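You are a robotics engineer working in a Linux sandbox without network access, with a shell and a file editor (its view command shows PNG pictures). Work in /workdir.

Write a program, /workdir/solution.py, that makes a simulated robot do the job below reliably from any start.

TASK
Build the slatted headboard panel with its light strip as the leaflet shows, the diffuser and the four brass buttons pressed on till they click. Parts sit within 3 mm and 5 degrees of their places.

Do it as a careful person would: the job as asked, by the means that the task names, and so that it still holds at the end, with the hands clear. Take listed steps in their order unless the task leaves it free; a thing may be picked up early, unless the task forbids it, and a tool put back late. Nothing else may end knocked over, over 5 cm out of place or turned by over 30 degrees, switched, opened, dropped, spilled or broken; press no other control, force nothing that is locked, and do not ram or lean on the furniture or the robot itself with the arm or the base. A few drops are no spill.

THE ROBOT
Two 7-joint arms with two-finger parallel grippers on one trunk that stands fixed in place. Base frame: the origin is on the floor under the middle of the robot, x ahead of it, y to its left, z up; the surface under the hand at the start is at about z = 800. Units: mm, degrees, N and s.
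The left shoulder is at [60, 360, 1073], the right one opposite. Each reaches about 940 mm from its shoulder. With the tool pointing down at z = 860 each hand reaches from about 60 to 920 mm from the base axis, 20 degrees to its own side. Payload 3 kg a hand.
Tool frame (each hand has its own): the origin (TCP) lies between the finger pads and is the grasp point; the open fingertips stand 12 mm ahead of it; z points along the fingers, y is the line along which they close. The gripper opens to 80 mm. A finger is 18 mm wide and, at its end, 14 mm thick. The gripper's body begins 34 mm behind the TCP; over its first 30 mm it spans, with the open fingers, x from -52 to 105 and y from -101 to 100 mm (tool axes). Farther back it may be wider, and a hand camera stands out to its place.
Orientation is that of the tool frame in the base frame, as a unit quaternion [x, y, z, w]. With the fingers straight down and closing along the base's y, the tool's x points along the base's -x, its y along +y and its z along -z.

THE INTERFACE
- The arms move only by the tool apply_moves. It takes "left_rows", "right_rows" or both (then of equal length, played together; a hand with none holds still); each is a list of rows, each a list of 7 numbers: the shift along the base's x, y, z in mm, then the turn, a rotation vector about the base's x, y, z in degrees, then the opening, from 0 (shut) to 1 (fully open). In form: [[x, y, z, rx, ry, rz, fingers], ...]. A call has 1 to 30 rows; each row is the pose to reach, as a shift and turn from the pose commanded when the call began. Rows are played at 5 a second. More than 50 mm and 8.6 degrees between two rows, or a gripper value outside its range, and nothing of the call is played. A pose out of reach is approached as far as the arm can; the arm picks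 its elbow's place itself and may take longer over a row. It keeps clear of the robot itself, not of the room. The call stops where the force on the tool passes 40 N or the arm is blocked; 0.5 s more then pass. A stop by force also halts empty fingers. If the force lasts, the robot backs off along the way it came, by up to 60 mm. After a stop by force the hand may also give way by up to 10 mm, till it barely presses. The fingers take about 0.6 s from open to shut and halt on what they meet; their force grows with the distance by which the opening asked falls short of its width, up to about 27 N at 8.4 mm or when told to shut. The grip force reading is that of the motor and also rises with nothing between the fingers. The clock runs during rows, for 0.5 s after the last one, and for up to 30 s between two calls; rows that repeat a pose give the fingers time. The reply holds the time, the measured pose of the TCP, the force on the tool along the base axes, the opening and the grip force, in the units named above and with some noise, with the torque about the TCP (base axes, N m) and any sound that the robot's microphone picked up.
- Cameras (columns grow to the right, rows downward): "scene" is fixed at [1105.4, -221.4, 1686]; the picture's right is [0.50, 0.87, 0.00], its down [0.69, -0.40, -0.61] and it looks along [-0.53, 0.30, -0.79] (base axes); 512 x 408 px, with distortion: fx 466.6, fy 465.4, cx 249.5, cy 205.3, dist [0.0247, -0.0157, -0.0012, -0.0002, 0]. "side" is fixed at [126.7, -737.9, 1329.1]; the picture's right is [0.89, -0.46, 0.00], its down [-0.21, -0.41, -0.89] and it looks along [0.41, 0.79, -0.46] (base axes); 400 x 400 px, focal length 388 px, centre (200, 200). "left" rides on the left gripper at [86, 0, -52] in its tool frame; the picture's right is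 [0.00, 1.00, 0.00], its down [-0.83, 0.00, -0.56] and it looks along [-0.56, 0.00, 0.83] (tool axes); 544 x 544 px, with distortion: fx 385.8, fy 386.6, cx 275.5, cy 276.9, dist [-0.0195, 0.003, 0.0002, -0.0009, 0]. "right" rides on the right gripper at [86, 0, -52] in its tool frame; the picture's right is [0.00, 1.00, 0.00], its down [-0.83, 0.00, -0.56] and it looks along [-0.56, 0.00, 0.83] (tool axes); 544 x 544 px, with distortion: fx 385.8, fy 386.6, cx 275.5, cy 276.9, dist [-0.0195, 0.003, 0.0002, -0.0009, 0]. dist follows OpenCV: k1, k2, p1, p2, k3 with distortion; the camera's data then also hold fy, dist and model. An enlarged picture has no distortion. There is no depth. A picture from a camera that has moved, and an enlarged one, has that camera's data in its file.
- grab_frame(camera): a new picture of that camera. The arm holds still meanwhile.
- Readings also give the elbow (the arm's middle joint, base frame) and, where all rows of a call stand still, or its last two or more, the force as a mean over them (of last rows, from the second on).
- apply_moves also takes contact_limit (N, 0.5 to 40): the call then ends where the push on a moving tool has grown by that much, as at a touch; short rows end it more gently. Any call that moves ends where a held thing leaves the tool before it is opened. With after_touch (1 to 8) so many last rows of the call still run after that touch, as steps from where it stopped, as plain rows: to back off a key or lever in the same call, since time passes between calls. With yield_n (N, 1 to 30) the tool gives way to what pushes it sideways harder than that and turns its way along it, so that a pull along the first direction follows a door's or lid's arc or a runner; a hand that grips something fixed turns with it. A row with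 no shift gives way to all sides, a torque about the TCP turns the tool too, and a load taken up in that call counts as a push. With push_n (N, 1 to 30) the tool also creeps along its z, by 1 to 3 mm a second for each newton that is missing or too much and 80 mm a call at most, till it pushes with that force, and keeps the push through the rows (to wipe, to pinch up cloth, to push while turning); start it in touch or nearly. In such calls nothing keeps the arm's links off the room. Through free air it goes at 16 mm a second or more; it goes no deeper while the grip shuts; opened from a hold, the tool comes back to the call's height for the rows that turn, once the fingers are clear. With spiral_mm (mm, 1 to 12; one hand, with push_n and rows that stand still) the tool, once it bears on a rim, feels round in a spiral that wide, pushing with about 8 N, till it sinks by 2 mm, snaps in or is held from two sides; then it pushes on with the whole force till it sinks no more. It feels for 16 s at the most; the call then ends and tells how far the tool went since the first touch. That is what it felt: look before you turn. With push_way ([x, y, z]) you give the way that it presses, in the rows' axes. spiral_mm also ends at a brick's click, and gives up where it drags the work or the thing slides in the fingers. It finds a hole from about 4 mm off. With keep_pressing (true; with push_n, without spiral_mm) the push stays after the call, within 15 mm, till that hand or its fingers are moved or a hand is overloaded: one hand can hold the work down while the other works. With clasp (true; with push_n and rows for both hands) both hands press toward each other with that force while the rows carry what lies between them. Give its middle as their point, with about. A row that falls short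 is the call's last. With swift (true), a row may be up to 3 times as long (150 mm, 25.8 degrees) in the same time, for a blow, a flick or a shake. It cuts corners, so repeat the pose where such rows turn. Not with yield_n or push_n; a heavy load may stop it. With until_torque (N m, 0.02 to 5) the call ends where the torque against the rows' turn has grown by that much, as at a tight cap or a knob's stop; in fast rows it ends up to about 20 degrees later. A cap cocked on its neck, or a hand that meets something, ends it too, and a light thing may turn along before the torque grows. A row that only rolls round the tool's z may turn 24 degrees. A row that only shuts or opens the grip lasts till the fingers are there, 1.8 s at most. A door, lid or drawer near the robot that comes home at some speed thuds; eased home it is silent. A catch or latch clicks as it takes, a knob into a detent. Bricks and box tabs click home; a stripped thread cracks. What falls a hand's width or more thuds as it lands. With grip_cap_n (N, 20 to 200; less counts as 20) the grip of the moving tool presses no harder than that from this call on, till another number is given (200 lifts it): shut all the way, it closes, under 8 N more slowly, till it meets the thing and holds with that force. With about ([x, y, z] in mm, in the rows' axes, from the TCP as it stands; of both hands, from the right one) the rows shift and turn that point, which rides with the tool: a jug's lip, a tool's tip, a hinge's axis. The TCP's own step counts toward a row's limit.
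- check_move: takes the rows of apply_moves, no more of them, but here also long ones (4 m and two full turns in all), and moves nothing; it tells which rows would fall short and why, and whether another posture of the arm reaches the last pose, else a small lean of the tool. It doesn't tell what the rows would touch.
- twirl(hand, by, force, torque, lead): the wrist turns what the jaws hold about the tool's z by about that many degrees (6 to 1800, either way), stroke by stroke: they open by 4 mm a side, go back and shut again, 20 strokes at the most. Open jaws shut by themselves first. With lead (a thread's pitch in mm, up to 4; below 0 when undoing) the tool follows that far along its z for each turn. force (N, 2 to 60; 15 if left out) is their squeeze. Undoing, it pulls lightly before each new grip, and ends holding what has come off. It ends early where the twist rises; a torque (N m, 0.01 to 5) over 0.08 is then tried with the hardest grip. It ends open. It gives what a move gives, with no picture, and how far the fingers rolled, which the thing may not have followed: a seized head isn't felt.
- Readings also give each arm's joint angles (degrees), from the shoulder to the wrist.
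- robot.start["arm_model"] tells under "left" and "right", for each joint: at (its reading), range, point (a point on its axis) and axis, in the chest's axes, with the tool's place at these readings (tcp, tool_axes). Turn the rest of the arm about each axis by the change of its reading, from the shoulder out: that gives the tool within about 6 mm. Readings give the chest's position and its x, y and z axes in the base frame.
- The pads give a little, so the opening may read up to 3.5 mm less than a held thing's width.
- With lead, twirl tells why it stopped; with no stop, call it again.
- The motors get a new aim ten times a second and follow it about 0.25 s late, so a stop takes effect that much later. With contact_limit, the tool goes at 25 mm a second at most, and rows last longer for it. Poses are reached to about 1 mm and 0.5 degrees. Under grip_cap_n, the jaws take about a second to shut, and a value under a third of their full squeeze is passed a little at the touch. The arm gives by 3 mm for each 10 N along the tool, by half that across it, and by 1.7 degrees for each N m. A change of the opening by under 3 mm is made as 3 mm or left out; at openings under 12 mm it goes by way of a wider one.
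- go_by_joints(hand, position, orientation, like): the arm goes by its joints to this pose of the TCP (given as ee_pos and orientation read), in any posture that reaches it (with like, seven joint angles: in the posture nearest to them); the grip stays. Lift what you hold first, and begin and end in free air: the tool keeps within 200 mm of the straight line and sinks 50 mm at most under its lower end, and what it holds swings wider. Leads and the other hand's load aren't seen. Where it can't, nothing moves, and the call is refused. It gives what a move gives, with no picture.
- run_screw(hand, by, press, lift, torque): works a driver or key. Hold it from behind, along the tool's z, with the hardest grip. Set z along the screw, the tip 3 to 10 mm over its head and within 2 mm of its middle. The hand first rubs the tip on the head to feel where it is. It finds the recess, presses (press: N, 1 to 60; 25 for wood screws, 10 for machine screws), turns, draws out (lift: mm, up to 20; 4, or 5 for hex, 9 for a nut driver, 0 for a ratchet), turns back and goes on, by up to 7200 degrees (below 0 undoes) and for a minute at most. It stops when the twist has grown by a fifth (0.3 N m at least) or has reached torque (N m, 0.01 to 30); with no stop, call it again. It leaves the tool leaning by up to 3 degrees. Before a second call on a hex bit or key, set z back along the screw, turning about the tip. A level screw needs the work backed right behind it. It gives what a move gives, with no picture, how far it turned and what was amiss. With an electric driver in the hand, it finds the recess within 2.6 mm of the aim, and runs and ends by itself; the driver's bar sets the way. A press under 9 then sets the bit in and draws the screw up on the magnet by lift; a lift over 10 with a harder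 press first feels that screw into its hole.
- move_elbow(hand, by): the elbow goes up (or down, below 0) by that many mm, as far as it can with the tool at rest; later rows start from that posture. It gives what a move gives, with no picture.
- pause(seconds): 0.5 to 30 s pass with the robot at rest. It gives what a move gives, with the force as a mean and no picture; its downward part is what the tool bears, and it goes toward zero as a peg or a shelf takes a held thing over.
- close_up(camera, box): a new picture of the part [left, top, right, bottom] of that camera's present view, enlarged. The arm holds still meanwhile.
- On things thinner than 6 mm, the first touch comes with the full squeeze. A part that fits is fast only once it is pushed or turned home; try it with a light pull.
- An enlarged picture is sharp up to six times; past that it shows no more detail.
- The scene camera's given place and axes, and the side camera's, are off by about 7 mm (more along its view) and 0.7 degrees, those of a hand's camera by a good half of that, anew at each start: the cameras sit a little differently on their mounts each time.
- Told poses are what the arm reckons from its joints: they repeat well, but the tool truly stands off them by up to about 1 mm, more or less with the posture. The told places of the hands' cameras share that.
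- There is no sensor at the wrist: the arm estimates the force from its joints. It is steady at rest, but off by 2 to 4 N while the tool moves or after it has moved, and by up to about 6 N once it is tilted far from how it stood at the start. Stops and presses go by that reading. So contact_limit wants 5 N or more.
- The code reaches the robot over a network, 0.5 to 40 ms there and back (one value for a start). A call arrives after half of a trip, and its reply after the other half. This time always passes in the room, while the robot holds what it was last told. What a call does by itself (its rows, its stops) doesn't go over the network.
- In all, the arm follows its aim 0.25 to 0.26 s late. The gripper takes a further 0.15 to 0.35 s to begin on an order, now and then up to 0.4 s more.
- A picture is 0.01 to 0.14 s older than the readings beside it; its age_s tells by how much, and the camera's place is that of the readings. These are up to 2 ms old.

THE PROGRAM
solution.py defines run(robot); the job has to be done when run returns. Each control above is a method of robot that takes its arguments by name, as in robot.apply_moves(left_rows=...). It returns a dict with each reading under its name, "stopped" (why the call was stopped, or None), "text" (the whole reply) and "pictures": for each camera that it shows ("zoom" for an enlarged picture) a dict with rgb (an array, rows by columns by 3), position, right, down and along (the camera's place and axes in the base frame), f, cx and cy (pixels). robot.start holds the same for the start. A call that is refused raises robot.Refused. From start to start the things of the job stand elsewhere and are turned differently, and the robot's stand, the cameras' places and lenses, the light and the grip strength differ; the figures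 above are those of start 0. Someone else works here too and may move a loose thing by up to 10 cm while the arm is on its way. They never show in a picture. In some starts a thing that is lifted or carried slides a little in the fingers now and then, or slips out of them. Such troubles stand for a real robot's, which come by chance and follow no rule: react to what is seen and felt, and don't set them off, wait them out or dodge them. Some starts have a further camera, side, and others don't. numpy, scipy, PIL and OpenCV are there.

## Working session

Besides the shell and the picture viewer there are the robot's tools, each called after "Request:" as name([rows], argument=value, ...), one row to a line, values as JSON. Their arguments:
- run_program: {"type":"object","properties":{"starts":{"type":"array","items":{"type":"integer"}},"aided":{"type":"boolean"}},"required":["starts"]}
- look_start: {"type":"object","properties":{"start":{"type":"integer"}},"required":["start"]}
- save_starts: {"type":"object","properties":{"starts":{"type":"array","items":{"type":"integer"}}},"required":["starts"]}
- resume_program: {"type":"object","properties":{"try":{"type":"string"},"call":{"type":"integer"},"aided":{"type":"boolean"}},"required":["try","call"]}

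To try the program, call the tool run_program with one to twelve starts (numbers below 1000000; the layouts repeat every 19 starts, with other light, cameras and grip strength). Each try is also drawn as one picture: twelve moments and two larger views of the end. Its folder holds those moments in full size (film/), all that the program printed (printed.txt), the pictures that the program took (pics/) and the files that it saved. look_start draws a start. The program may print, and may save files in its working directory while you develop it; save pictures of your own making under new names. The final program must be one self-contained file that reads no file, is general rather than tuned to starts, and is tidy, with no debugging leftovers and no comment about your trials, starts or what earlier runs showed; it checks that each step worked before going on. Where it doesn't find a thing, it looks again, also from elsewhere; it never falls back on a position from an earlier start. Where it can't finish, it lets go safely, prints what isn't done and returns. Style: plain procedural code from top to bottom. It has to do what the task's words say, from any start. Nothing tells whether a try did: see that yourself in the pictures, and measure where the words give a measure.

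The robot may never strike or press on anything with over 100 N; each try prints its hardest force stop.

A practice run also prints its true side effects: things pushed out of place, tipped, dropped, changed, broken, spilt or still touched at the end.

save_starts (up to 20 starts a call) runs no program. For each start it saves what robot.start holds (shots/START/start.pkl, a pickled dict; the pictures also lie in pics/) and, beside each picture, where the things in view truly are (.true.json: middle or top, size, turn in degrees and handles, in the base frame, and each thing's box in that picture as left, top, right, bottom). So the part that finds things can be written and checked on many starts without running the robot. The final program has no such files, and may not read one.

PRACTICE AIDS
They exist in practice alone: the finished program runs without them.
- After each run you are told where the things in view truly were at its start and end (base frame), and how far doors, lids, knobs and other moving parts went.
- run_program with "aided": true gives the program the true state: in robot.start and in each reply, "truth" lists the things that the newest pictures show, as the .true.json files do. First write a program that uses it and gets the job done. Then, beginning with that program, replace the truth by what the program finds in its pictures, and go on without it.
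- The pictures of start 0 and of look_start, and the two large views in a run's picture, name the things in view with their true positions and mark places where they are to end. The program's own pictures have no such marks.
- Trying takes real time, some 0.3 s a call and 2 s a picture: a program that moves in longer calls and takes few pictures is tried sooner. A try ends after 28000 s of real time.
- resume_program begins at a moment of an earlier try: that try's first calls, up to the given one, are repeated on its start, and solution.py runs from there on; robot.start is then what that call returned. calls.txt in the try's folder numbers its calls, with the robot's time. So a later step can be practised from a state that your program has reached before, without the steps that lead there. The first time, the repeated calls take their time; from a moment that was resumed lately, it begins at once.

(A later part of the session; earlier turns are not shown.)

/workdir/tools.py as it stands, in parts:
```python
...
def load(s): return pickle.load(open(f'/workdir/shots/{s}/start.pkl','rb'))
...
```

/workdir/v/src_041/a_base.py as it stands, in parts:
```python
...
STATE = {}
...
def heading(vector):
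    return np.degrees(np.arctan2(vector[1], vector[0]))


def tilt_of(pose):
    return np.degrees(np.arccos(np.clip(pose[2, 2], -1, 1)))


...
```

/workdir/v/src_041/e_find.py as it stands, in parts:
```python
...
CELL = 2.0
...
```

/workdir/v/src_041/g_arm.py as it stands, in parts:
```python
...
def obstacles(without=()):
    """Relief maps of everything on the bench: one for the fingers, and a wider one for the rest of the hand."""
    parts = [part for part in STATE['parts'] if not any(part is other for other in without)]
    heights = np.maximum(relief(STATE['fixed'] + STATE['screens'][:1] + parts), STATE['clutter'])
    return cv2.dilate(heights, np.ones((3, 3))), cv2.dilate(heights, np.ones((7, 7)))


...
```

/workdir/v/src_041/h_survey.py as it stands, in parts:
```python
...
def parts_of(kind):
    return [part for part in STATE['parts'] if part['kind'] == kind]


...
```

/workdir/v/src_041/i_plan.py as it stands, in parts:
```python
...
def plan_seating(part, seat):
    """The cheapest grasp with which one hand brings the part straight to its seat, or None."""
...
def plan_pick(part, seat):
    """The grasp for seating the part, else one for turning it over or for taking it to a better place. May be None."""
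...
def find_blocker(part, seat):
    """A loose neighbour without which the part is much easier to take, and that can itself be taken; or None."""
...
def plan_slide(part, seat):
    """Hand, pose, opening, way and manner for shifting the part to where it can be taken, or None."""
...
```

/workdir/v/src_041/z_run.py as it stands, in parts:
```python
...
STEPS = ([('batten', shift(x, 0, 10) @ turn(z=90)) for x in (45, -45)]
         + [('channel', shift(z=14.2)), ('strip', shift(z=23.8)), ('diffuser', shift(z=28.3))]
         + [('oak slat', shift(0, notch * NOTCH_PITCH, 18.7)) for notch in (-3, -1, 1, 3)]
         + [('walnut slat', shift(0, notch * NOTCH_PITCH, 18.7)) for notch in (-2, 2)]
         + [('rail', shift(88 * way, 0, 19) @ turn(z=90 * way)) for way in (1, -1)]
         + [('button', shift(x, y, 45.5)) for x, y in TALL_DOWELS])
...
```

```bash
cd /workdir && cat src/k_seat.py src/z_run.py && cat src/h_survey.py | sed -n 1,280p
```

```text
# ---------------------------------------------------------------- seating the parts
# For each kind: how far above its seat it first meets what takes it, and how far above its seat it may be let go.

ENTRY = {'batten': 14, 'channel': 15, 'strip': 5.5, 'diffuser': 6,
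         'oak slat': 15, 'walnut slat': 15, 'rail': 48, 'button': 10}
RELEASE = {**{kind: 2.6 for kind in ENTRY}, 'button': 4.75}
CLICKING = ('diffuser', 'button')
DOWELLED = ('batten', 'rail')


def find_assembly(views, part):
    """Where the panel, with all that is seated on it, lies in these views."""
    SHAPES['assembly'] = assembly_shape([other for other in STATE['parts'] if other['placed'] and other is not part])
    pose = fit_pose(views, 'assembly', np.eye(4), (2, 2, 0.5, 0.1, 0.1, 0.2), [part])
    dbg('  assembly', (pose @ part['pose'] - part['pose'])[:3, 3], heading(pose[:, 0]), share(support(views, 'assembly', pose, [part])[0]))  #DBG
    return pose if share(support(views, 'assembly', pose, [part])[0]) > 0.4 else np.eye(4)


def hover(hand, part, pose):
    """Brings the held part down to this pose as exactly as the arm can. Returns whether the way was free."""
    tool = pose @ inverse(part['hold'])
    move(hand, [shift(z=height_over(hand, part, pose)) @ tool])
    if not move(hand, [shift(z=1.5) @ tool], 5, contact_limit=9):
        return False
    for rise in (0, 1.5, 0):
        move(hand, [shift(z=rise) @ tool], 15)
        miss = (tool_pose(hand) @ part['hold'] - pose)[:2, 3]
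        if length(miss) < 0.4:
            break
    dbg('  hover miss', miss)  #DBG
    return True


def feel_in(hand, part, goal, radius):
    """Feels round for the seat with a light push, then eases back to its middle."""
    play(hand, [STATE['aim'][hand]] * 2, push_n=8, spiral_mm=radius, push_way=[0, 0, -1])
    STATE['aim'][hand] = tool_pose(hand)
    dbg('  FELT', (tool_pose(hand) @ part['hold'] - goal)[:3, 3], reading(hand, 'force'), [l[-30:] for l in dbg_text() if 'since' in l])  #DBG
    miss = goal - STATE['aim'][hand] @ part['hold']
    move(hand, [shift(*miss[:2, 3]) @ STATE['aim'][hand]], 1, contact_limit=15)


def suits_seat(hand, part):
    """Whether the part is held by its sides from above, near its middle, and not too deep for its seat."""
    kind, tool, size = part['kind'], inverse(part['hold']), SHAPES[part['kind']]['size']
    depth = size[2] / 2 - apply(tool, [(-9, 0, 12), (9, 0, 12)])[:, 2].min()
    return (-4 < reading(hand, 'finger_gap') - size[1] < 2 and tilt_of(DOWN @ part['hold']) < 42
            and abs(tool[2, 1]) < 0.12 and abs(tool[0, 3]) < 62 and depth < GRASPS[kind][0][0] + 3)


def seat_part(hand, part, seat):
    """Puts the held part into its seat and lets go. Returns whether it was let go there."""
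    kind = part['kind']
    for radius in (2, 3, 4):
        view = carry(hand, part, shift(z=ENTRY[kind] + 22) @ seat) and measure_hold(hand, part)
        if view and kind in ('channel', 'oak slat', 'walnut slat'):
            part['hold'] = inverse(view['tool']) @ likelier_way_up([view], kind, part['pose'])
        if view and not suits_seat(hand, part): dbg('  UNSUITED', tilt_of(DOWN @ part['hold']), part['hold'][:3, 3], reading(hand, 'finger_gap'))  #DBG
        if not view or not suits_seat(hand, part):
            return False
        found = np.eye(4) if kind == 'button' else find_assembly([view], part)
        aim = shift(*(found @ seat - seat)[:2, 3]) @ seat @ turn(z=heading(found[:, 0]))
        aim = dbg_offset(aim, kind, radius - 2)  #DBG
        goal = shift(z=RAIL_STOP * (kind == 'rail')) @ aim
        if hover(hand, part, shift(z=ENTRY[kind] + 2.5) @ aim) and lower(hand, part, goal, 12) > RELEASE[kind]:
            if is_held(hand, part) and height_over(hand, part, aim) < ENTRY[kind] + 3:
                feel_in(hand, part, goal, radius)
        if not still_held(hand, part):
            return False
        if height_over(hand, part, goal) < RELEASE[kind]:
            let_go(hand, part, 14 if kind == 'strip' else 3.5)  # from the strip, the fingers open past the channel
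            part['pose'] = seat
            return True
        dbg('  NOT IN', height_over(hand, part, goal))  #DBG
        if not lift(hand, part, ENTRY[kind] + 22 - height_over(hand, part, aim)):
            break
    return False


def press(point, limits):
    """Presses on the point with shut fingers, harder each time, till a click is heard.

    Returns how far above or below the point the fingertips were stopped.
    """
    clicks, options, miss = STATE['clicks'], fingertip_poses([point + [0, 0, 15]], obstacles()), np.inf
    if not options:
        return miss
    costs = [200 * (hand != STATE['hand']) + apart(tool, STATE['aim'][hand])[1] for hand, tool in options]
    hand, tool = options[np.argmin(costs)]
    tool = shift(z=-15) @ tool
    if touch_down(hand, tool):
        for limit in limits:
            if STATE['clicks'] == clicks:
                move(hand, [shift(z=-14) @ tool], 2, contact_limit=limit)
                miss = abs(tool_pose(hand) - tool)[2, 3]
                dbg('  press', limit, (tool_pose(hand) - tool)[2, 3], reading(hand, 'force'))  #DBG
        back_off(hand)
    return miss


def off_seat(kind, pose, seat):
    """How far the corners of a part lie from where they belong: sideways, and in all. Nothing sinks into its seat."""
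    if kind == 'button':
        corners, seats = np.array([(0, 0, -7.5), (0, 0, 7.5)]), [seat]
    else:
        corners, seats = lattice(*[(-0.5, 0.5)] * 3) * SHAPES[kind]['size'], equal_poses(kind, seat)
    misses = [np.maximum(apply(pose, corners) - apply(each, corners), (-np.inf, -np.inf, 0)) for each in seats]
    return min((length(miss[:, :2]).max(), length(miss).max()) for miss in misses)


def check_seated(part, seat):
    """Looks at a part that is about in its seat. Returns whether it sits there."""
    kind = part['kind']
    distance = max(0.9 * SHAPES[kind]['size'][0] + 60, 150)
    views = look(looking_hand(seat[:3, 3]), seat[:3, 3], [(distance, -40, 28), (distance, 40, 28)])
    assembly, others = find_assembly(views, part), neighbours(part)
    dbg_check(views, part, seat)  #DBG
    views, part['clarity'] = edge_views(kind, views), 0.0
    for start, nod in ((seat, 0.6), (shift(z=4) @ seat, 3)):
        pose = fit_pose(views, kind, assembly @ start, (1.5, 1, 1.5 + nod, 1, nod, 0.5 * (kind != 'button')), others)
        merit = share(support(views, kind, pose, others)[0])
        if merit > part['clarity'] + 0.05:
            part['pose'], part['clarity'] = inverse(assembly) @ pose, merit
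    dbg('  seated', kind, (part['pose'] - seat)[:3, 3], turn_vector(part['pose'] @ inverse(seat)), part['clarity'], off_seat(kind, part['pose'], seat)[1])  #DBG
    return part['clarity'] > 0.55 and off_seat(kind, part['pose'], seat)[1] < 2.5 + SHAPES[kind]['size'][0] / 200


def press_home(part, seat, clicks):
    """Presses on a part that has yet to click, or doesn't seem to sit right. Returns whether it is home."""
    kind = part['kind']
    top, slack = apply(seat, [0, -5 * (kind == 'rail'), SHAPES[kind]['size'][2] / 2]), 5 if kind in DOWELLED else 3.5
    for limits in ((16, 26), (26, 34)) if kind in CLICKING else ((), (12,)):
        felt_down = bool(limits) and STATE['clicks'] == clicks and press(top, limits) < 1.5
        if kind in CLICKING and STATE['clicks'] > clicks:
            return True
        seen_down = check_seated(part, seat)
        if part['clarity'] <= 0.55 or off_seat(kind, part['pose'], seat)[0] > slack:
            break
        if kind not in CLICKING and (seen_down or felt_down):
            return True
    return False


def bring(part, seat):
    """Takes a part to its seat, or else nearer to being seated. Returns whether it was let go in the seat."""
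    kind, grasp = part['kind'], plan_pick(part, seat)
    if grasp is None or len(part['misses']) % 4 == 3:
        make_room(part, seat)
        return False
    if not pick(part, grasp):
        return False
    for _ in range(2 * (kind != 'button' and length(part['hold'][:2, 3]) > 40)):
        if is_upright(kind, DOWN @ part['hold']) or not hand_over(STATE['hand'], part):
            break
    hand = STATE['hand']
    if is_held(hand, part) and suits_seat(hand, part):
        goal = best_goal(hand, part['hold'], equal_poses(kind, seat), part['width'], seat_maps(part))[0]
        if goal is not None and seat_part(hand, part, goal):
            return True
        if goal is not None and is_held(hand, part):
            put_aside(hand, part, seat)
            scan((0, 0), 360)
    if 'width' in part and still_held(hand, part):
        put_aside(hand, part, seat)
    return False


def clear_panel(kind, seat):
    """Takes stray parts of other kinds off the panel."""
    for stray in loose_parts():
        if stray['kind'] != kind and over_panel(stray['pose'][:3, 3]):
            part = inspect(stray)
            if part and over_panel(part['pose'][:3, 3]):
                move_aside(part, seat)


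def install(kind, seat):
    """Finds a part of this kind and puts it into the seat. Returns whether it sits there."""
    clicks, pressed = STATE['clicks'], False
    for _ in range(16):
        clear_panel(kind, seat)
        part = locate(kind, seat)
        if part is None:
            return False
        fell_in = not pressed and is_upright(kind, part['pose']) and off_seat(kind, part['pose'], seat)[0] < 5
        pressed = fell_in or bring(part, seat)
        if pressed and press_home(part, seat, clicks):
            part.update(pose=seat, placed=True)
            return True
    return False


# ---------------------------------------------------------------- the job, in the leaflet's order

STEPS = ([('batten', shift(x, 0, 10) @ turn(z=90)) for x in (45, -45)]
         + [('channel', shift(z=14.2)), ('strip', shift(z=23.8)), ('diffuser', shift(z=28.3))]
         + [('oak slat', shift(0, notch * NOTCH_PITCH, 18.7)) for notch in (-3, -1, 1, 3)]
         + [('walnut slat', shift(0, notch * NOTCH_PITCH, 18.7)) for notch in (-2, 2)]
         + [('rail', shift(88 * way, 0, 19) @ turn(z=90 * way)) for way in (1, -1)]
         + [('button', shift(x, y, 45.5)) for x, y in TALL_DOWELS])
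COVERED = ('channel', 'strip')


def begin(robot):
    STATE.update({'robot': robot, 'reply': robot.start, 'hand': 'left', 'clicks': 0, 'tint': {},
                  'fixed': [], 'screens': [], 'parts': [], 'clutter': np.full(MAP_CELLS, TABLE_LEVEL, np.float32),
                  'frame': {hand: np.eye(4) for hand in HANDS}, 'mount': {hand: np.eye(4) for hand in HANDS},
                  'opening': {hand: 80 for hand in HANDS}})
    STATE['aim'] = {hand: tool_pose(hand) for hand in HANDS}


def unseen_parts():
    """A last look over the work. Returns the kinds of the seated parts that it doesn't show in their seats."""
    views = look(STATE['hand'], (0, 0, 30), [(330, -40, 22), (330, 40, 22)])
    unseen = []
    for part in STATE['parts']:
        values = refit(views, part)[1] if part['placed'] and part['kind'] not in COVERED else ()
        dbg('  last look', part['kind'], len(values), share(np.array(values)))  #DBG
        if len(values) > 25 and values.mean() < 0.3:
            unseen.append(part['kind'])
    return unseen


def clear_hands():
    """Sets down what a hand still holds, and takes both hands out of the way."""
    for hand in (STATE['hand'], other_hand(STATE['hand'])):
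        with suppress(STATE['robot'].Refused):
            STATE['aim'][hand] = tool_pose(hand)
            for part in loose_parts():
                if hand == STATE['hand'] and is_held(hand, part):
                    put_aside(hand, part, np.eye(4))
            park(hand)


def run(robot):
    begin(robot)
    left_to_do, unseen = list(STEPS), []
    first = dbg_resume(); del left_to_do[:first or 0]  #DBG
    try:
        if survey():
            while left_to_do:
                if dbg_checkpoint(len(STEPS) - len(left_to_do)): return  #DBG
                if not install(*left_to_do[0]):
                    break
                del left_to_do[0]
            unseen = unseen_parts()
    except robot.Refused as refusal:
        print('The robot refused a move:', refusal)
    clear_hands()
    dbg_checkpoint(len(STEPS) - len(left_to_do), True)  #DBG
    if left_to_do or unseen:
        print('Not done:', ', '.join(unseen + [kind for kind, _ in left_to_do]))
# ---------------------------------------------------------------- getting to know the bench

ZONES = ((20, 350), (10, -340), (-90, 0))
FAR_ZONES = ((-110, 470), (170, 430), (-110, -480), (140, -450), (90, 120), (90, -120), (-130, 200), (-130, -200))


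def change_frame(hand, panel):
    """From now on this hand's poses are given in the frame of the panel."""
    STATE['frame'][hand] = inverse(panel) @ STATE['frame'][hand]
    STATE['aim'][hand] = inverse(panel) @ STATE['aim'][hand]


def in_frame(view, panel):
    return {**view, **{key: inverse(panel) @ view[key] for key in ('told', 'eye', 'tool')}}


def find_panel():
    """Looks for the panel from high above. Returns the view that shows it, or None."""
    for hand, y in (('left', 80), ('right', -80), ('left', 300), ('right', -300)):
        take_turn(hand)
        middle = np.array([530, y, 800 - TABLE_LEVEL])
        move(hand, [view_pose(middle, 500, 0, 8)])
        view = snap(hand)
        panel = spot_panel(view, middle)
        if panel is not None:
            panel = fit_pose([view], 'panel', panel, (4, 4, 0, 0, 0, 2))
            if clarity([view], 'panel', panel) > 0.4:
                for each in HANDS:
                    change_frame(each, panel)
                return in_frame(view, panel)
    return None


def measure_screen(views, screen, spread, leads=((0, 0),)):
    """Fits something tall, starting at each of these shifts from where it is thought to be."""
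    kind = screen['kind']
    poses = [search_pose(views, kind, shift(*lead) @ screen['pose'], spread) for lead in leads]
    poses = [fit_pose(views, kind, pose, np.divide(spread, 3)) for pose in poses]
    screen['pose'] = max(poses, key=lambda pose: share(support(views, kind, pose)[0]))
    dbg(screen['kind'], screen['pose'][:3, 3], heading(screen['pose'][:, 0]), share(support(views, kind, screen['pose'])[0]))  #DBG


def calibrate_hand(hand):
    for distance in (330, 370):
        views = look(hand, (0, 0, 0), [(distance, -65, 25), (distance, 0, 38), (distance, 65, 25)])
        across = np.cross([0, 0, 1], from_shoulder(hand, np.zeros(3)))
        for way in (-90, 90):
            views += look(hand, way * across / length(across), [(distance + 60, 0, 5)])
        rough = calibrate(hand, views, np.eye(4))
        views = [{**view, 'eye': view['told'] @ STATE['mount'][hand]} for view in views]
        panel = None if rough is None else calibrate(hand, views, rough)
        if panel is not None:
            dbg('calibrated', hand, len(views), STATE['dbg'][0][:12], np.median(abs(STATE['dbg'][1])))  #DBG
            STATE['tint'][hand] = board_colour([in_frame(view, panel) for view in views])
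            change_frame(hand, panel)
            return True
    return False


def stereo_heights(views, points):
    """How high the marks and edges over these points lie that two views show alike; elsewhere, the table's level."""
    baseline = (views[0]['eye'] - views[-1]['eye'])[:3, 3] * [1, 1, 0]
    step, levels, matches = baseline / (length(baseline) + 1e-9), np.arange(TABLE_LEVEL, 80, 2), []
    for level in levels:
        spots = points * [1, 1, 0] + [0, 0, level]
        a, b = (np.log((sample(view['image'], project(view, spots - step)) + 8)
                       / (sample(view['image'], project(view, spots + step)) + 8)) for view in (views[0], views[-1]))
        matches.append(2 * cv2.blur((a * b).sum(2), (5, 5)) / (cv2.blur((a * a + b * b).sum(2), (5, 5)) + 0.008))
    heights = levels[np.argmax(matches, 0)]
    rivals = np.where(abs(levels[:, None, None] - heights) > 9, matches, 0).max(0)
    distinct = np.max(matches, 0) > np.maximum(rivals + 0.2, 0.65)
    return cv2.erode(np.where(distinct, heights, TABLE_LEVEL), np.ones((2, 2)))


def note_clutter(views, middle, half):
    """Whatever else stands on the table counts as an obstacle: what stands out clearly, and what is faint but big."""
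    unlike, known = np.inf, STATE['screens'] + STATE['parts']
    for view, rise in product(views, (2, 14)):
        image, points, seen = top_view(view, (*middle, TABLE_LEVEL + rise), half, CELL, known)
        shades, beside = shade_of(view, cv2.blur(image, (3, 3))), on_bench(points) & (off_board(points) > 4)
        change = length((shades - np.median(shades[seen & beside], 0)) / (0.7, 0.055, 0.09))
        unlike = np.minimum(unlike, np.where(seen, change, np.inf) * np.where(beside, 1, np.nan))
    heights, free = stereo_heights(views, points), np.isfinite(unlike)
    for limit, least, lowest in ((2.2, 5, TABLE_LEVEL), (0.9, 9, TABLE_LEVEL + 24)):
        odd = cv2.morphologyEx((free & (unlike > limit)).astype(np.uint8), cv2.MORPH_OPEN, np.ones((least, least)))
        free &= odd == 0
        for contour in cv2.findContours(odd, cv2.RETR_EXTERNAL, cv2.CHAIN_APPROX_SIMPLE)[0]:
            patch = cv2.fillConvexPoly(np.zeros_like(odd), cv2.convexHull(contour), 1)
            width = 2 * CELL * cv2.distanceTransform(patch, cv2.DIST_L2, 3).max()
            likely = np.sort(heights[(patch > 0) & (heights > lowest) & (heights < TABLE_LEVEL + 1.8 * width)])
            np.maximum.at(STATE['clutter'], cells(points[patch > 0]), max([*likely[-5:-4], TABLE_LEVEL]))


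def is_known(part):
    return any(part is other for other in STATE['parts'])


def is_doubtful(part):
    """A part that lies askew on the panel never shows very clearly."""
    return part['clarity'] < (0.52 if over_panel(part['pose'][:3, 3]) else 0.6)


def unclutter(part):
    """Takes a part out of the map of the clutter."""
    row, column = cells(part['pose'][:3, 3])
    if abs(STATE['clutter'][row, column] - part['pose'][2, 3] - 10) < 12:
        cv2.floodFill(STATE['clutter'], None, (int(column), int(row)), TABLE_LEVEL)
    size = SHAPES[part['kind']]['size'] / 2 + 3
    around = apply(part['pose'], lattice(*[np.arange(-half, half, 1.3) for half in size[:2]], [0]))
    STATE['clutter'][cells(around[on_bench(around)])] = TABLE_LEVEL


def note_part(part):
    """Adds a part to those known. Of each kind only the likeliest are kept."""
    STATE['parts'].append(part)
    same = sorted(parts_of(part['kind']), key=lambda other: -other['clarity'] - other['placed'])
    for extra in same[WANTED[part['kind']]:]:
        forget(extra)
    if is_known(part) and not is_doubtful(part):
        unclutter(part)


def forget(part):
    STATE['parts'] = [other for other in STATE['parts'] if other is not part]


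def parts_of(kind):
    return [part for part in STATE['parts'] if part['kind'] == kind]


def loose_parts():
    return [part for part in STATE['parts'] if not part['placed']]


def neighbours(part):
    return STATE['fixed'][:1] + STATE['screens'] + [other for other in STATE['parts'] if other is not part]


def refit(views, part, up=(0, 0, 1)):
    """Fits a part from where it was last seen. Returns the pose, and how clearly each edge sample shows."""
    kind, rise = part['kind'], abs(up @ part['pose'][:3, :3])
    views, others = edge_views(kind, views), neighbours(part)
    pose = fit_pose(views, kind, part['pose'], np.r_[1.5 - 1.1 * rise, (0.4 + 0.3 * rise) * (kind != 'button')], others)
    return pose, support(views, kind, pose, others)[0]


def take_stock(views, middle, half):
    """Checks the known parts against the views and looks for the missing and doubtful ones. Returns those found."""
    for part in loose_parts():
        values, near = refit(views, part)[1], abs(part['pose'][:2, 3] - middle[:2]).max() < half
        if len(values) > 25 and values.mean() < (0.62 if near else 0.35):
            part['clarity'] = min(part['clarity'], SURE if values.mean() > 0.35 else values.mean())
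    sure = [part for part in STATE['parts'] if part['placed'] or part['clarity'] > SURE]
    kinds = [kind for kind in WANTED if sum(part['kind'] == kind for part in sure) < WANTED[kind]]
    hints = [part for part in loose_parts() if part['clarity'] <= SURE and part['kind'] != 'button']
    found = find_bars(views, kinds, middle, half, sure, hints)
    if 'button' in kinds:
        found += find_buttons(views, middle, half, sure + found)
    for part in found:
        rivals = [other for other in loose_parts() if overlap(part, other) > 0.3]
        if all(other['clarity'] < part['clarity'] for other in rivals):
            for other in rivals:
                part['misses'] = other['misses']
                forget(other)
            note_part(part)
    dbg_save('stock', views=[view['call'] for view in views], middle=middle, half=half, sure=sure, kinds=kinds, hints=hints, found=found)  #DBG
    return [part for part in found if is_known(part)]


def scan(middle, distance=450):
    """Looks over a zone of the bench and notes the parts there. Returns the views."""
    middle = np.array([*middle, BOARD_LEVEL], float)
    hand = min(HANDS, key=lambda hand: length(from_shoulder(hand, middle)) - 150 * (hand == STATE['hand']))
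    views = look(hand, middle, [(distance, -35, 16), (distance, 35, 16)])
    take_stock(views, middle, 0.62 * distance)
    dbg_parts('scan')  #DBG
    return views


def survey():
    """Finds the panel, calibrates both hands on it and takes stock of the parts. Returns whether that worked."""
    for hand in HANDS:
        move(hand, [raised(STATE['aim'][hand], 1200)])
    view = find_panel()
    if view is None:
        return False
    STATE['fixed'] = [make_thing('panel', np.eye(4)), make_thing('jig', np.eye(4))]
    for zone in KEEP_OUT:
        rows, columns = cells(np.array(zone))
        STATE['clutter'][rows[0]:rows[1] + 1, columns[0]:columns[1] + 1] = 400
    STATE['screens'] = leaflet, *noses = [make_thing('leaflet', shift(158, 0, TABLE_LEVEL)),
                                          make_thing('drill', shift(180, 380, 180) @ turn(y=90)),
                                          make_thing('glue gun', shift(110, -550, 100) @ turn(z=-60) @ turn(y=90))]
    measure_screen([view], leaflet, (7, 10, 0, 0, 0, 2.5), lattice(range(-15, 46, 15), range(-100, 101, 20)))
    for hand, zone, nose in zip(HANDS, ZONES, noses):
        if not calibrate_hand(hand):
            return False
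        views = look(hand, apply(nose['pose'], [0, 0, 60]), [(300, -35, 30), (300, 35, 30)])
        measure_screen(views, nose, (4, 15, 20, 2, 0, 0))
        views = scan(zone)
        if views:
            note_clutter(views, np.add(zone, (80, 0)), 260)
    measure_screen(scan(ZONES[2]), leaflet, (5, 7, 0, 0, 0, 1.5), lattice((-12, 0, 12), (-15, 0, 15)))
    return True


def inspect(part):
    """Takes a close look at a loose part. Returns the part as freshly measured, or None where it is gone."""
    kind, size = part['kind'], SHAPES[part['kind']]['size'][0]
    distance = max(1.15 * size + 60, 170)
    for _ in range(2):
        place = part['pose'][:3, 3]
        views = look(looking_hand(place), place, [(distance, -35, 26), (distance, 35, 26)])
        for other in loose_parts():
            if other['kind'] == kind and length(other['pose'][:3, 3] - place) < 30:
                other['clarity'] = min(other['clarity'], DOUBTFUL)
        found = [other for other in take_stock(views, place, size / 2 + 100) if other['kind'] == kind]
        forget(part)
        if not found:
            dbg('GONE', kind, place)  #DBG
            return None
        part = min(found, key=lambda other: length(other['pose'][:3, 3] - place) - 150 * other['clarity'])
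        dbg_part('inspect', part)  #DBG
        if len(views) == 2 and length(part['pose'][:3, 3] - place) < 40:
            break
    return part


def look_for(kind, place):
    """Looks for a part that has gone missing about this place, and on the panel, where it would be in the way."""
    for middle, distance in ((place[:2], 300), ((0, 0), 360), (place[:2], 450)):
        if sum(part['placed'] or part['clarity'] > 0.55 for part in parts_of(kind)) < WANTED[kind]:
            scan(middle, distance)


def search(zone, distance=450):
    """Scans a zone afresh: one part may have been taken for another, or something else for a part."""
    for part in loose_parts():
        part['clarity'] = min(part['clarity'], SURE)
    scan(zone, distance)


def locate(kind, seat):
    """A loose part of this kind, freshly measured, or None. A doubtful one is taken only after a full search."""
    zones = [None] + [(zone, 450) for zone in ZONES] + [(zone, 320) for zone in FAR_ZONES]
    for zone in zones:
        if zone:
            search(*zone)
        last = zone is zones[-1]
        for _ in range(WANTED[kind] + 1):
            loose = [part for part in loose_parts() if part['kind'] == kind and (last or 'passed over' not in part)]
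            if not loose:
                break
            known = min(loose, key=lambda part: awkwardness(part, seat))
            was_there = over_panel(known['pose'][:3, 3]) or known['clarity'] > 0.55
            part = inspect(known)
            if part and (last or part['misses'] or not is_doubtful(part)):
                unclutter(part)
                return part
            if part:
                dbg('PASSED OVER')  #DBG
                part['passed over'] = True
            elif was_there:
                look_for(kind, known['pose'][:3, 3])
    return None


def awkwardness(part, seat):
    """Parts that lie on the panel come first, and doubtful ones last."""
    place = part['pose'][:3, 3]
    return (length(place - seat[:3, 3]) - 2000 * over_panel(place)
            + 1000 * (part['clarity'] < 0.6) + 100 * len(part['misses']))
```

```bash
cd /workdir && cat off.py ed.py && ls v | head -100 && ls
```

```text
import glob,time
import tools
from tools import *
for f in sorted(glob.glob('/workdir/src/[a-z]_*.py')): exec(compile(open(f).read(),f,'exec'))
np.set_printoptions(precision=2,suppress=True,linewidth=200)
CAMT=shift(86,0,-52); CAMT[:3,:3]=np.array([[0,1,0],[-0.8268,0,-0.5625],[-0.5625,0,0.8268]]).T
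def mk(h,p,g):
    v=make_view(h,p,None,g); v['tool']=v['told']@inverse(CAMT); v['rgb']=p['rgb']; return v
def draw(v,things,scale=1.0,others=()):
    im=cv2.resize(v['rgb'],None,fx=scale,fy=scale,interpolation=cv2.INTER_CUBIC)
    for t in things:
        E=visible_edges(v,t['kind'],t['pose'],others)
        for a in project(v,apply(t['pose'],E[:,:3])): cv2.circle(im,(int((a[0]+.5)*scale),int((a[1]+.5)*scale)),0 if scale<1.4 else 1,(0,255,0),-1)
    return im
KIND={'notched batten':'batten','oak capping rail':'rail','walnut slat':'walnut slat','oak slat':'oak slat','aluminium light channel':'channel','light strip':'strip','opal diffuser':'diffuser','brass cover button':'button'}
import os
CAL=pickle.load(open('/workdir/v/cal.pkl','rb')) if os.path.exists('/workdir/v/cal.pkl') else None
def setup(l):
    S=tools.survey(l); STATE['mount'],P=CAL[l]; STATE['frame']={h:inverse(P[h]) for h in HANDS}
    STATE['tint']={h:board_colour(views(S,'cal',h)) for h in HANDS}; STATE['parts']=[]; STATE['fixed']=[make_thing(k,np.eye(4)) for k in('panel','jig')]
    return S
def views(S,tag,h=None): return [mk(hh,p,g) for t,hh,p,g in S['log'] if t==tag and h in(None,hh)]
def compare(S,th):
    c=[(length(np.array(t['centre'])-S['C']-th['pose'][:3,3]),i) for i,t in enumerate(S['T']) if KIND[t['name']]==th['kind']]
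    d,i=min(c); t=S['T'][i]
    return i,d,th['pose'][:3,3]-(np.array(t['centre'])-S['C']),tilt_of(th['pose']),t['tilt']
import zlib
def dbg(*a): print(*a)
def dbg_part(*a): pass
def dbg_parts(*a): pass
def dbg_save(*a,**k): pass
def dbg_check(*a): pass
def dbg_hover(*a): pass
def restore(run,step):
    f=glob.glob(f'/workdir/runs/{run}*/state_{int(step):02d}.z')[0]
    c,i,d=pickle.loads(zlib.decompress(open(f,'rb').read())); STATE.clear(); STATE.update(d); return c
def rview(run,n,gap=80):
    f=glob.glob(f'/workdir/runs/{run}*/pics/{n:03d}_*.png')[0]
    return mk(f[:-4].split('_')[-1],pic(f),gap)
def rnums(run): return [int(f.split('/')[-1].split('_')[0]) for f in pics(run)]
def callpics(run):
    d=glob.glob(f'/workdir/runs/{run}*')[0]
    calls=[l.split() for l in open(d+'/calls.txt') if 'grab_frame' in l]
    return {int(c[0]):f for c,f in zip(calls,pics(run))}
def cview(run,call,gap=80):
    f=callpics(run)[call]; v=mk(f[:-4].split('_')[-1],pic(f),gap); v['call']=call; return v
def ray(v,px):
    d=np.array([*((np.array(px)-v['centre'])/v['focal']),1]); return v['eye'][:3,3],v['eye'][:3,:3]@d
_SUMS={}
def sview(run,c):
    d=glob.glob(f'/workdir/runs/{run}*')[0]
    if run not in _SUMS:
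        f=d+'/sums.pkl'
        if not os.path.exists(f): pickle.dump({int(rd(p)[::7,::7].sum()):p for p in pics(run) if p.endswith(('left.png','right.png'))},open(f,'wb'))
        _SUMS[run]=pickle.load(open(f,'rb'))
    v=pickle.load(open(d+'/view_%04d.pkl'%c,'rb')); v['rgb']=rd(_SUMS[run][v['sum']]); v['image']=cv2.GaussianBlur(v['rgb'].astype(np.float32),(0,0),0.7); return v
def vnums(run): return sorted(int(f[-8:-4]) for f in glob.glob(f'/workdir/runs/{run}*/view_*.pkl'))
def sub(f,a,b,n=1):
    s=open('/workdir/src/'+f).read(); assert s.count(a)>=1,(f,a); open('/workdir/src/'+f,'w').write(s.replace(a,b) if n==0 else s.replace(a,b,n))
def func(f,name,new):
    """replace a top-level function"""
    import re
    s=open('/workdir/src/'+f).read(); i=s.index('def '+name+'('); m=re.search(r'\n\n\n(?=\S)|\n*\Z',s[i:]); j=i+m.start()
    open('/workdir/src/'+f,'w').write(s[:i]+new.strip('\n')+s[j:])
a.png
all.txt
b.png
c.png
cal.pkl
clutter_58.pkl
clutter_62.pkl
clutter_63.pkl
clutter_65.pkl
clutter_66.pkl
clutter_67.pkl
clutter_68.pkl
clutter_69.pkl
clutter_70.pkl
clutter_71.pkl
clutter_75.pkl
clutter_78.pkl
d.png
det.pkl
e.png
final_036.py
final_041.py
g36.png
g38.png
g466.png
o0.txt
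o1.txt
o2.txt
par.pkl
par2.pkl
r1.txt
r2.txt
shades.pkl
src_010
src_012
src_013
src_016
src_019
src_021
src_027
src_028
src_032
src_033
src_035
src_036
src_041
st190_115.pkl
st190_132.pkl
st190_61.pkl
st190_68.pkl
st190_80.pkl
st190_98.pkl
survey_036_start178.pkl
survey_041_start190.pkl
build.py
d1.py
d2.py
d3.py
dbg.py
e1.py
e2.py
e3.py
e4.py
e5.py
ed.py
lay.py
lib0.py
lib1.py
lib2.py
m1.py
m2.py
m3.py
m4.py
off.py
p1.py
p2.py
p3.py
p4.py
p5.py
p6.py
p7.py
patch.py
pics
runs
shots
solution.py
src
start0
steps.py
summ.py
sv.py
sv2.py
t1.py
t10.py
t11.py
t12.py
t13.py
t14.py
t15.py
t16.py
t17.py
t18.py
t19.py
t2.py
t20.py
t21.py
t22.py
t23.py
t24.py
t25.py
t26.py
t27.py
t28.py
t29.py
t3.py
t30.py
t31.py
t32.py
t33.py
t34.py
t35.py
t36.py
t37.py
t38.py
t39.py
t4.py
t40.py
t41.py
t42.py
t43.py
t44.py
t45.py
t46.py
t47.py
t48.py
t48b.py
t49.py
t5.py
t50.py
t51.py
t52.py
t53.py
t54.py
t55.py
t56.py
t57.py
t58.py
t59.py
t6.py
t7.py
t8.py
t9.py
tidy1.py
tools.py
unused.py
v
x_drag.py
x_drill.py
x_drop.py
x_exp.py
x_gun.py
x_short.py
x_unw.py
```

```bash
cd /workdir && export OMP_NUM_THREADS=1 && cat > t60.py <<'E'
import off
from off import *
seat=STEPS[0][1]
for n in (61,68,80):
    STATE.update(pickle.load(open(f'v/st190_{n}.pkl','rb')))
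    print('---',n)
    for p in STATE['parts']:
        print(p['kind'],p['pose'][:3,3],'yaw %.0f tilt %.0f'%(heading(p['pose'][:,0]),tilt_of(p['pose'])),len(p['misses'])) if n==61 else None
    for p in parts_of('batten'):
        t=time.time()
        g=plan_seating(p,seat); q=plan_pick(p,seat)
        print(p['pose'][:3,3],'yaw %.0f'%heading(p['pose'][:,0]),'seating',g and (g['cost'],g['hold'][:3,3]),'pick',q and (q['cost'],q['hold'][:3,3]))
        s=plan_slide(p,seat); print('   slide',s and (s[3],s[4])); b=find_blocker(p,seat); print('   blocker',b and b['kind'],time.time()-t)
STATE.update(pickle.load(open(f'v/st190_61.pkl','rb')))
m=obstacles([])[1]
im=np.clip((m+30)*3,0,255).astype(np.uint8)
cv2.imwrite('v/a.png',cv2.resize(im,None,fx=1.3,fy=1.3,interpolation=cv2.INTER_NEAREST)); print(im.shape,CELL)
E
python t60.py; sed -n 1,140p src/g_arm.py
```

```text
--- 61
oak slat [-56.76 275.35   1.91] yaw 90 tilt 2 0
oak slat [-108.46  275.22    1.6 ] yaw 90 tilt 1 0
walnut slat [ 45.1  275.47   1.39] yaw 90 tilt 1 0
oak slat [143.67 301.87  -0.56] yaw 125 tilt 8 0
oak slat [ -6.23 275.25   1.53] yaw 90 tilt 1 0
walnut slat [-159.69  275.45    1.35] yaw 90 tilt 0 0
rail [ -27.55 -371.25    8.22] yaw -0 tilt 1 0
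diffuser [-157.41  -87.28   -6.87] yaw 90 tilt 1 0
rail [ -27.51 -309.38    8.01] yaw -0 tilt 0 0
batten [ -27.59 -252.38   -1.  ] yaw -0 tilt 0 0
button [  89.93 -470.51  -12.99] yaw -90 tilt 87 0
button [ 167.32 -306.88  -16.03] yaw -48 tilt 87 0
button [ -44.91 -414.34   -7.56] yaw 135 tilt 135 0
button [-102.52 -470.3   -18.5 ] yaw -0 tilt 0 0
strip [-157.8    87.88   -5.33] yaw 90 tilt 1 0
channel [ 18.21 460.86  -5.71] yaw 149 tilt 20 0
batten [ -27.69 -199.61   -1.73] yaw -0 tilt 1 1
[ -27.59 -252.38   -1.  ] yaw -0 seating (np.float64(12.03550970108759), array([-18.,   0.,   9.])) pick (np.float64(12.03550970108759), array([-18.,   0.,   9.]))
   slide (array([25., -0., -0.]), False)
   blocker rail 7.756796360015869
[ -27.69 -199.61   -1.73] yaw -0 seating (np.float64(0.5355097010875913), array([-18.,   0.,   5.])) pick (np.float64(0.5355097010875913), array([-18.,   0.,   5.]))
   slide (array([25.  , -0.03,  0.  ]), False)
   blocker None 6.234935760498047
--- 68
[  -1.17 -214.67   -1.88] yaw -0 seating None pick None
   slide (array([ 0., 25.,  0.]), True)
   blocker None 13.667827129364014
[ -27.6  -252.85   -1.75] yaw 180 seating None pick None
   slide (array([-25.  ,   0.01,  -0.  ]), False)
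   blocker None 19.401588439941406
--- 80
[  -1.17 -214.67   -1.88] yaw -0 seating None pick (np.float64(14.0), array([126.,   0.,   5.]))
   slide (array([ 0., 25.,  0.]), True)
   blocker batten 14.24392318725586
[ -47.11 -252.94   -1.67] yaw -0 seating None pick (np.float64(23.5), array([-126.,    0.,    9.]))
   slide (array([85.  , -0.08,  0.  ]), False)
   blocker rail 15.058500528335571
(550, 900) 2.0
# ---------------------------------------------------------------- moving the arms

DOWN = turn(y=180)
CAMERA_PLACE = np.array([86.0, 0.0, -52.0])
CAMERA_ANGLE = 34.2
FINGER_POINTS = skin(finger_boxes(0)[:4], 3)
BODY_POINTS = np.vstack([
    skin([box(-21, 21, -101, 101, -46, -34), box(-52, -28, -18, 18, -60, -46), box(70, 106, -16, 16, -66, -42)], 7),
    skin([box(-32, 32, -103, 103, -110, -56), box(0, 110, -16, 16, -95, -66)], 14),
    *[circle(0, 0, z, 56, 20)[:, :3] for z in range(-280, -119, 20)]])
WRIST_POINTS = np.vstack([circle(0, 0, z, np.sqrt(62 ** 2 - z ** 2))[:, :3] for z in (-60, -45, -25, 0, 30)])
SHORT_STEPS = [(0, 0, 12)] + [12 * turn(z=yaw)[:3, 0] for yaw in range(0, 360, 45)]
# A route is (level, shift along x at its start, in its middle, at its end).
DETOURS = ((0, 0, 0), (0, -90, 0), (0, 70, 0), (-80, 0, 0), (0, 0, -80), (-80, 0, -80), (0, -180, 0))
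ROUTES = sorted(((level, *shifts) for level in (0, 70, 100, 140, 200, 260, 330) for shifts in DETOURS),
                key=lambda route: 1.5 * max(route[0], 50) + sum(map(abs, route[1:])))


def reading(hand, name):
    return STATE['reply'][f'{hand}_{name}']


def tool_pose(hand):
    pose = shift(*reading(hand, 'ee_pos'))
    pose[:3, :3] = Rotation.from_quat(reading(hand, 'orientation')).as_matrix()
    return STATE['frame'][hand] @ pose


def in_base(hand, pose):
    return inverse(STATE['frame'][hand]) @ pose


def from_shoulder(hand, point):
    return point - apply(STATE['frame'][hand], [60, 360 * SIDE[hand], 1073])


def lean_and_yaw(hand, tool):
    """The tool's lean from straight down, its yaw as the wrist has to take it, and the wrist's middle yaw."""
    axis = np.cross([0, 0, -1], tool[:3, 2])
    lean = axis / max(length(axis), 1e-9) * np.degrees(np.arctan2(length(axis), -tool[2, 2]))
    middle = heading(from_shoulder(hand, tool[:3, 3] - 207 * tool[:3, 2])) - 45 * SIDE[hand]
    yaw = heading((turn(*-lean) @ tool @ DOWN)[:, 0])
    return lean, middle + (yaw - middle + 180) % 360 - 180, middle


def wrist_and_forearm(hand, tool):
    """Roughly where the wrist lies from the shoulder, and how the forearm points, with the elbow up."""
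    approach = tool[:3, 2]
    forearm = flange = from_shoulder(hand, tool[:3, 3] - 207 * approach)
    for _ in range(3):
        outward = forearm - (forearm @ approach) * approach
        wrist = flange - 88 * outward / length(outward)
        span = length(wrist)
        up = np.array([0, 0, 1]) - wrist[2] * wrist / span ** 2
        bend = np.arccos(np.clip((span ** 2 + 393 ** 2 - 327 ** 2) / (2 * span * 393), -1, 1)) + np.radians(12)
        forearm = np.cos(bend) * wrist / span - np.sin(bend) * up / length(up)
    return wrist, forearm


def reach(hand, tool):
    """Roughly by how many mm the pose lies inside what the arm reaches."""
    wrist, forearm = wrist_and_forearm(hand, tool)
    _, yaw, middle = lean_and_yaw(hand, tool)
    return min(length(wrist) - 213, 715 - length(wrist), 3 * (160 - abs(yaw - middle)),
               3 * np.degrees(np.arccos(forearm @ tool[:3, 2])))


def between(hand, start, waypoints, step=45.0):
    """The poses of the rows that lead through these waypoints."""
    poses = []
    for goal in waypoints:
        (lean_a, yaw_a, _), (lean_b, yaw_b, _) = lean_and_yaw(hand, start), lean_and_yaw(hand, goal)
        swing = abs(yaw_b - yaw_a) + length(lean_b - lean_a)
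        count = int(np.ceil(max(apart(start, goal)[0] / step, swing / 8, 0.01)))
        for done in np.arange(1, count + 1) / count:
            poses.append(shift(*(start + done * (goal - start))[:3, 3]) @ turn(*(lean_a + done * (lean_b - lean_a)))
                         @ turn(z=yaw_a + done * (yaw_b - yaw_a)) @ DOWN)
        start = goal
    return poses


def play(hand, poses, **options):
    """Sends one call of rows, and counts the clicks heard."""
    start = in_base(hand, STATE['aim'][hand])
    rows = [[*(pose - start)[:3, 3], *turn_vector(pose @ inverse(start)), STATE['opening'][hand] / 80]
            for pose in (in_base(hand, pose) for pose in poses)]
    STATE['reply'] = STATE['robot'].apply_moves(**{f'{hand}_rows': np.array(rows).tolist()}, **options)
    STATE['aim'][hand] = poses[-1]
    STATE['clicks'] += any(news.startswith('heard') and ('snap' in news or 'click' in news)
                           for news in STATE['reply']['text'].splitlines())
    dbg_reply(hand, options)  #DBG


def move(hand, waypoints, step=45.0, **options):
    """Moves along straight lines. Returns whether the hand got to the end; if not, it rests where it got to."""
    poses = between(hand, STATE['aim'][hand], waypoints, step)
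    poses.append(poses[-1])
    for first in range(0, len(poses), 30):
        play(hand, poses[first:first + 30], **options)
        aim = STATE['aim'][hand]
        if not STATE['reply']['stopped'] and not options and max(apart(tool_pose(hand), aim)) > 1.2:
            play(hand, [aim] * 3)
        distance, angle = apart(tool_pose(hand), aim)
        if STATE['reply']['stopped'] or distance > 4 or angle > 3:
            if not options or not STATE['reply']['stopped']: dbg('SHORT', hand, aim[:3, 3].round(), distance, angle, dbg_text(), reading(hand, 'joint angles'), reach(hand, aim))  #DBG
            if not STATE['reply']['stopped']:
                play(hand, (between(hand, aim, [tool_pose(hand)]) + [tool_pose(hand)] * 2)[:30])
            STATE['aim'][hand] = tool_pose(hand)
            return False
        if not options:
            miss = inverse(aim) @ tool_pose(hand)
            STATE['aim'][hand] = aim @ twist((1 if distance > 1.5 else 0.4) * np.r_[miss[:3, 3], turn_vector(miss)])
    return True


def set_fingers(hand, opening):
    STATE['opening'][hand] = opening
    play(hand, [STATE['aim'][hand]] * 2)


def obstacles(without=()):
    """Relief maps of everything on the bench: one for the fingers, and a wider one for the rest of the hand."""
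    parts = [part for part in STATE['parts'] if not any(part is other for other in without)]
    heights = np.maximum(relief(STATE['fixed'] + STATE['screens'][:1] + parts), STATE['clutter'])
    return cv2.dilate(heights, np.ones((3, 3))), cv2.dilate(heights, np.ones((7, 7)))


def overhang_gap(points):
    """How far the points stay from the noses of the drill and the glue gun, less a margin."""
    gaps = [np.inf]
    for nose in STATE['screens'][1:]:
        x, y, z = apply(inverse(nose['pose']), points).T
        for _, _, radius, foot, top in SHAPES[nose['kind']]['posts']:
            gaps.append(np.max([np.hypot(x, y) - radius, foot - z, z - top], 0).min())
    return min(gaps) - 12


def clearance(maps, hand, tool, gap, load=()):
    """How far the fingers, the hand, the wrist and the points of the load stay from what is on the bench."""
    finger = FINGER_POINTS + [0, gap / 2, 0]
```

```bash
cd /workdir && cat t49.py; echo ----; cat t48.py; ls runs | tr '\n' ' ' | cut -c1-3000; grep -l "NO SPARE" runs/*/log.txt
```

```text
from off import *
import off,sys
off.dbg=lambda *a:None
rng=np.random.default_rng(int(sys.argv[1]))
runs=sorted(os.path.basename(os.path.dirname(f)) for f in glob.glob('runs/03[23]_*/state_00.z'))
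seats={k:s for k,s in STEPS}
t0=time.time(); n=0; cnt={}
while time.time()-t0<float(sys.argv[2]):
    run=runs[rng.integers(len(runs))]; restore(run,0)
    cand=[p for p in loose_parts() if p['clarity']>0.65 and (off_board(p['pose'][:3,3])>-30 or rng.random()<0.15)]
    if not cand: continue
    part=cand[rng.integers(len(cand))]; kind=part['kind']
    order=list(WANTED)
    for p in loose_parts():
        if p is not part and order.index(p['kind'])<order.index(kind): forget(p)
    a=rng.uniform(0,2*np.pi); d=rng.uniform(50,100); mv=shift(d*np.cos(a),d*np.sin(a),0)
    H=np.maximum(relief(STATE['fixed']+STATE['screens'][:1]+[p for p in STATE['parts'] if p is not part]),STATE['clutter'])
    pose=mv@part['pose']; pts=apply(pose,skin(SHAPES[kind]['boxes'],4)); fl=cv2.dilate(H,np.ones((3,3)))[cells(pts)]
    if fl.max()>BOARD_LEVEL+1 or not on_bench(pts).all() : continue
    if kind=='button':
        if np.ptp(fl)>1: continue
        pose=shift(z=fl.max()-pts[:,2].min())@pose
    else:
        fr,size=stance(kind,pose); pose=resting_pose(H,fr,size)@inverse(fr)@pose
    part['pose']=pose; seat=seats[kind]; n+=1
    how='pick' if plan_pick(part,seat) else 'block' if find_blocker(part,seat) else None
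    if not how:
        pl=plan_slide(part,seat); how=pl and 'slide%d'%tilt_of(DOWN@pl[1])
    if not how: how=plan_nudge(part,seat) and 'nudge'
    cnt[how]=cnt.get(how,0)+1
    if how not in('pick',): print(run,kind,pose[:3,3].round(),round(heading(pose[:,0])),round(tilt_of(pose)),how,flush=True)
print(n,cnt)
----
from off import *
restore('033_start163',99)
part=[p for p in loose_parts() if p['kind']=='walnut slat'][0]; seat=STEPS[10][1]; print(part['pose'][:3,3])
part['misses']=[]
t=time.time(); print(plan_pick(part,seat), time.time()-t)
t=time.time(); pl=plan_slide(part,seat); print(time.time()-t)
if pl:
    print(pl[0],pl[1],pl[2:],lean_and_yaw(pl[0],pl[1]),reach(pl[0],pl[1]))
    STATE['opening'][pl[0]]=0; print(STATE['aim'][pl[0]][:3,3])
    r=route(pl[0],shift(z=30)@pl[1],None); print([x[:3,3] for x in r])
002_start0 003_start0 004_start0 005_start0 006_start0 007_start20 007_start27 007_start32 008_start19 008_start21 008_start22 008_start23 008_start24 008_start25 008_start26 008_start28 008_start29 008_start30 008_start31 008_start33 009_start34 009_start35 009_start36 009_start37 010_start40 011_start38 011_start39 011_start45 011_start49 011_start51 011_start52 011_start54 011_start55 011_start56 012_start41 013_start19 013_start20 013_start23 013_start37 013_start41 013_start45 014_start20 015_start59 016_start58 016_start62 016_start63 016_start65 016_start66 016_start67 016_start68 016_start69 016_start70 016_start71 016_start75 016_start78 018_start62 019_start76 019_start79 019_start80 019_start81 019_start82 019_start83 019_start85 019_start88 019_start91 019_start92 019_start93 019_start94 020_start93 021_start120 021_start121 021_start122 021_start123 021_start124 021_start125 021_start126 021_start127 021_start128 021_start129 021_start130 021_start132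 022_start127 023_start129 024_start129 025_start129 026_start124 027_start132 028_start133 028_start134 028_start135 028_start136 028_start137 028_start138 028_start139 028_start140 028_start141 028_start142 028_start143 028_start144 029_start141 030_start141 031_start141 032_start140 032_start145 032_start146 032_start147 032_start148 032_start149 032_start150 032_start151 032_start152 032_start153 032_start154 032_start155 033_start145 033_start146 033_start150 033_start153 033_start156 033_start157 033_start158 033_start159 033_start160 033_start161 033_start162 033_start163 034_start163 035_start131 035_start164 035_start165 035_start166 035_start167 035_start168 035_start169 035_start170 035_start171 035_start172 035_start173 035_start174 036_start166 036_start175 036_start176 036_start177 036_start178 036_start179 036_start180 036_start181 036_start182 036_start183 036_start184 036_start185 037_start178 038_start178 039_start178 040_start178 041_start186 041_start187 041_start188 041_start189 041_start190 041_start191 041_start192 041_start193 041_start194 041_start195 041_start196 041_start197 
runs/013_start37/log.txt
runs/021_start123/log.txt
runs/021_start125/log.txt
runs/021_start132/log.txt
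runs/033_start158/log.txt
```

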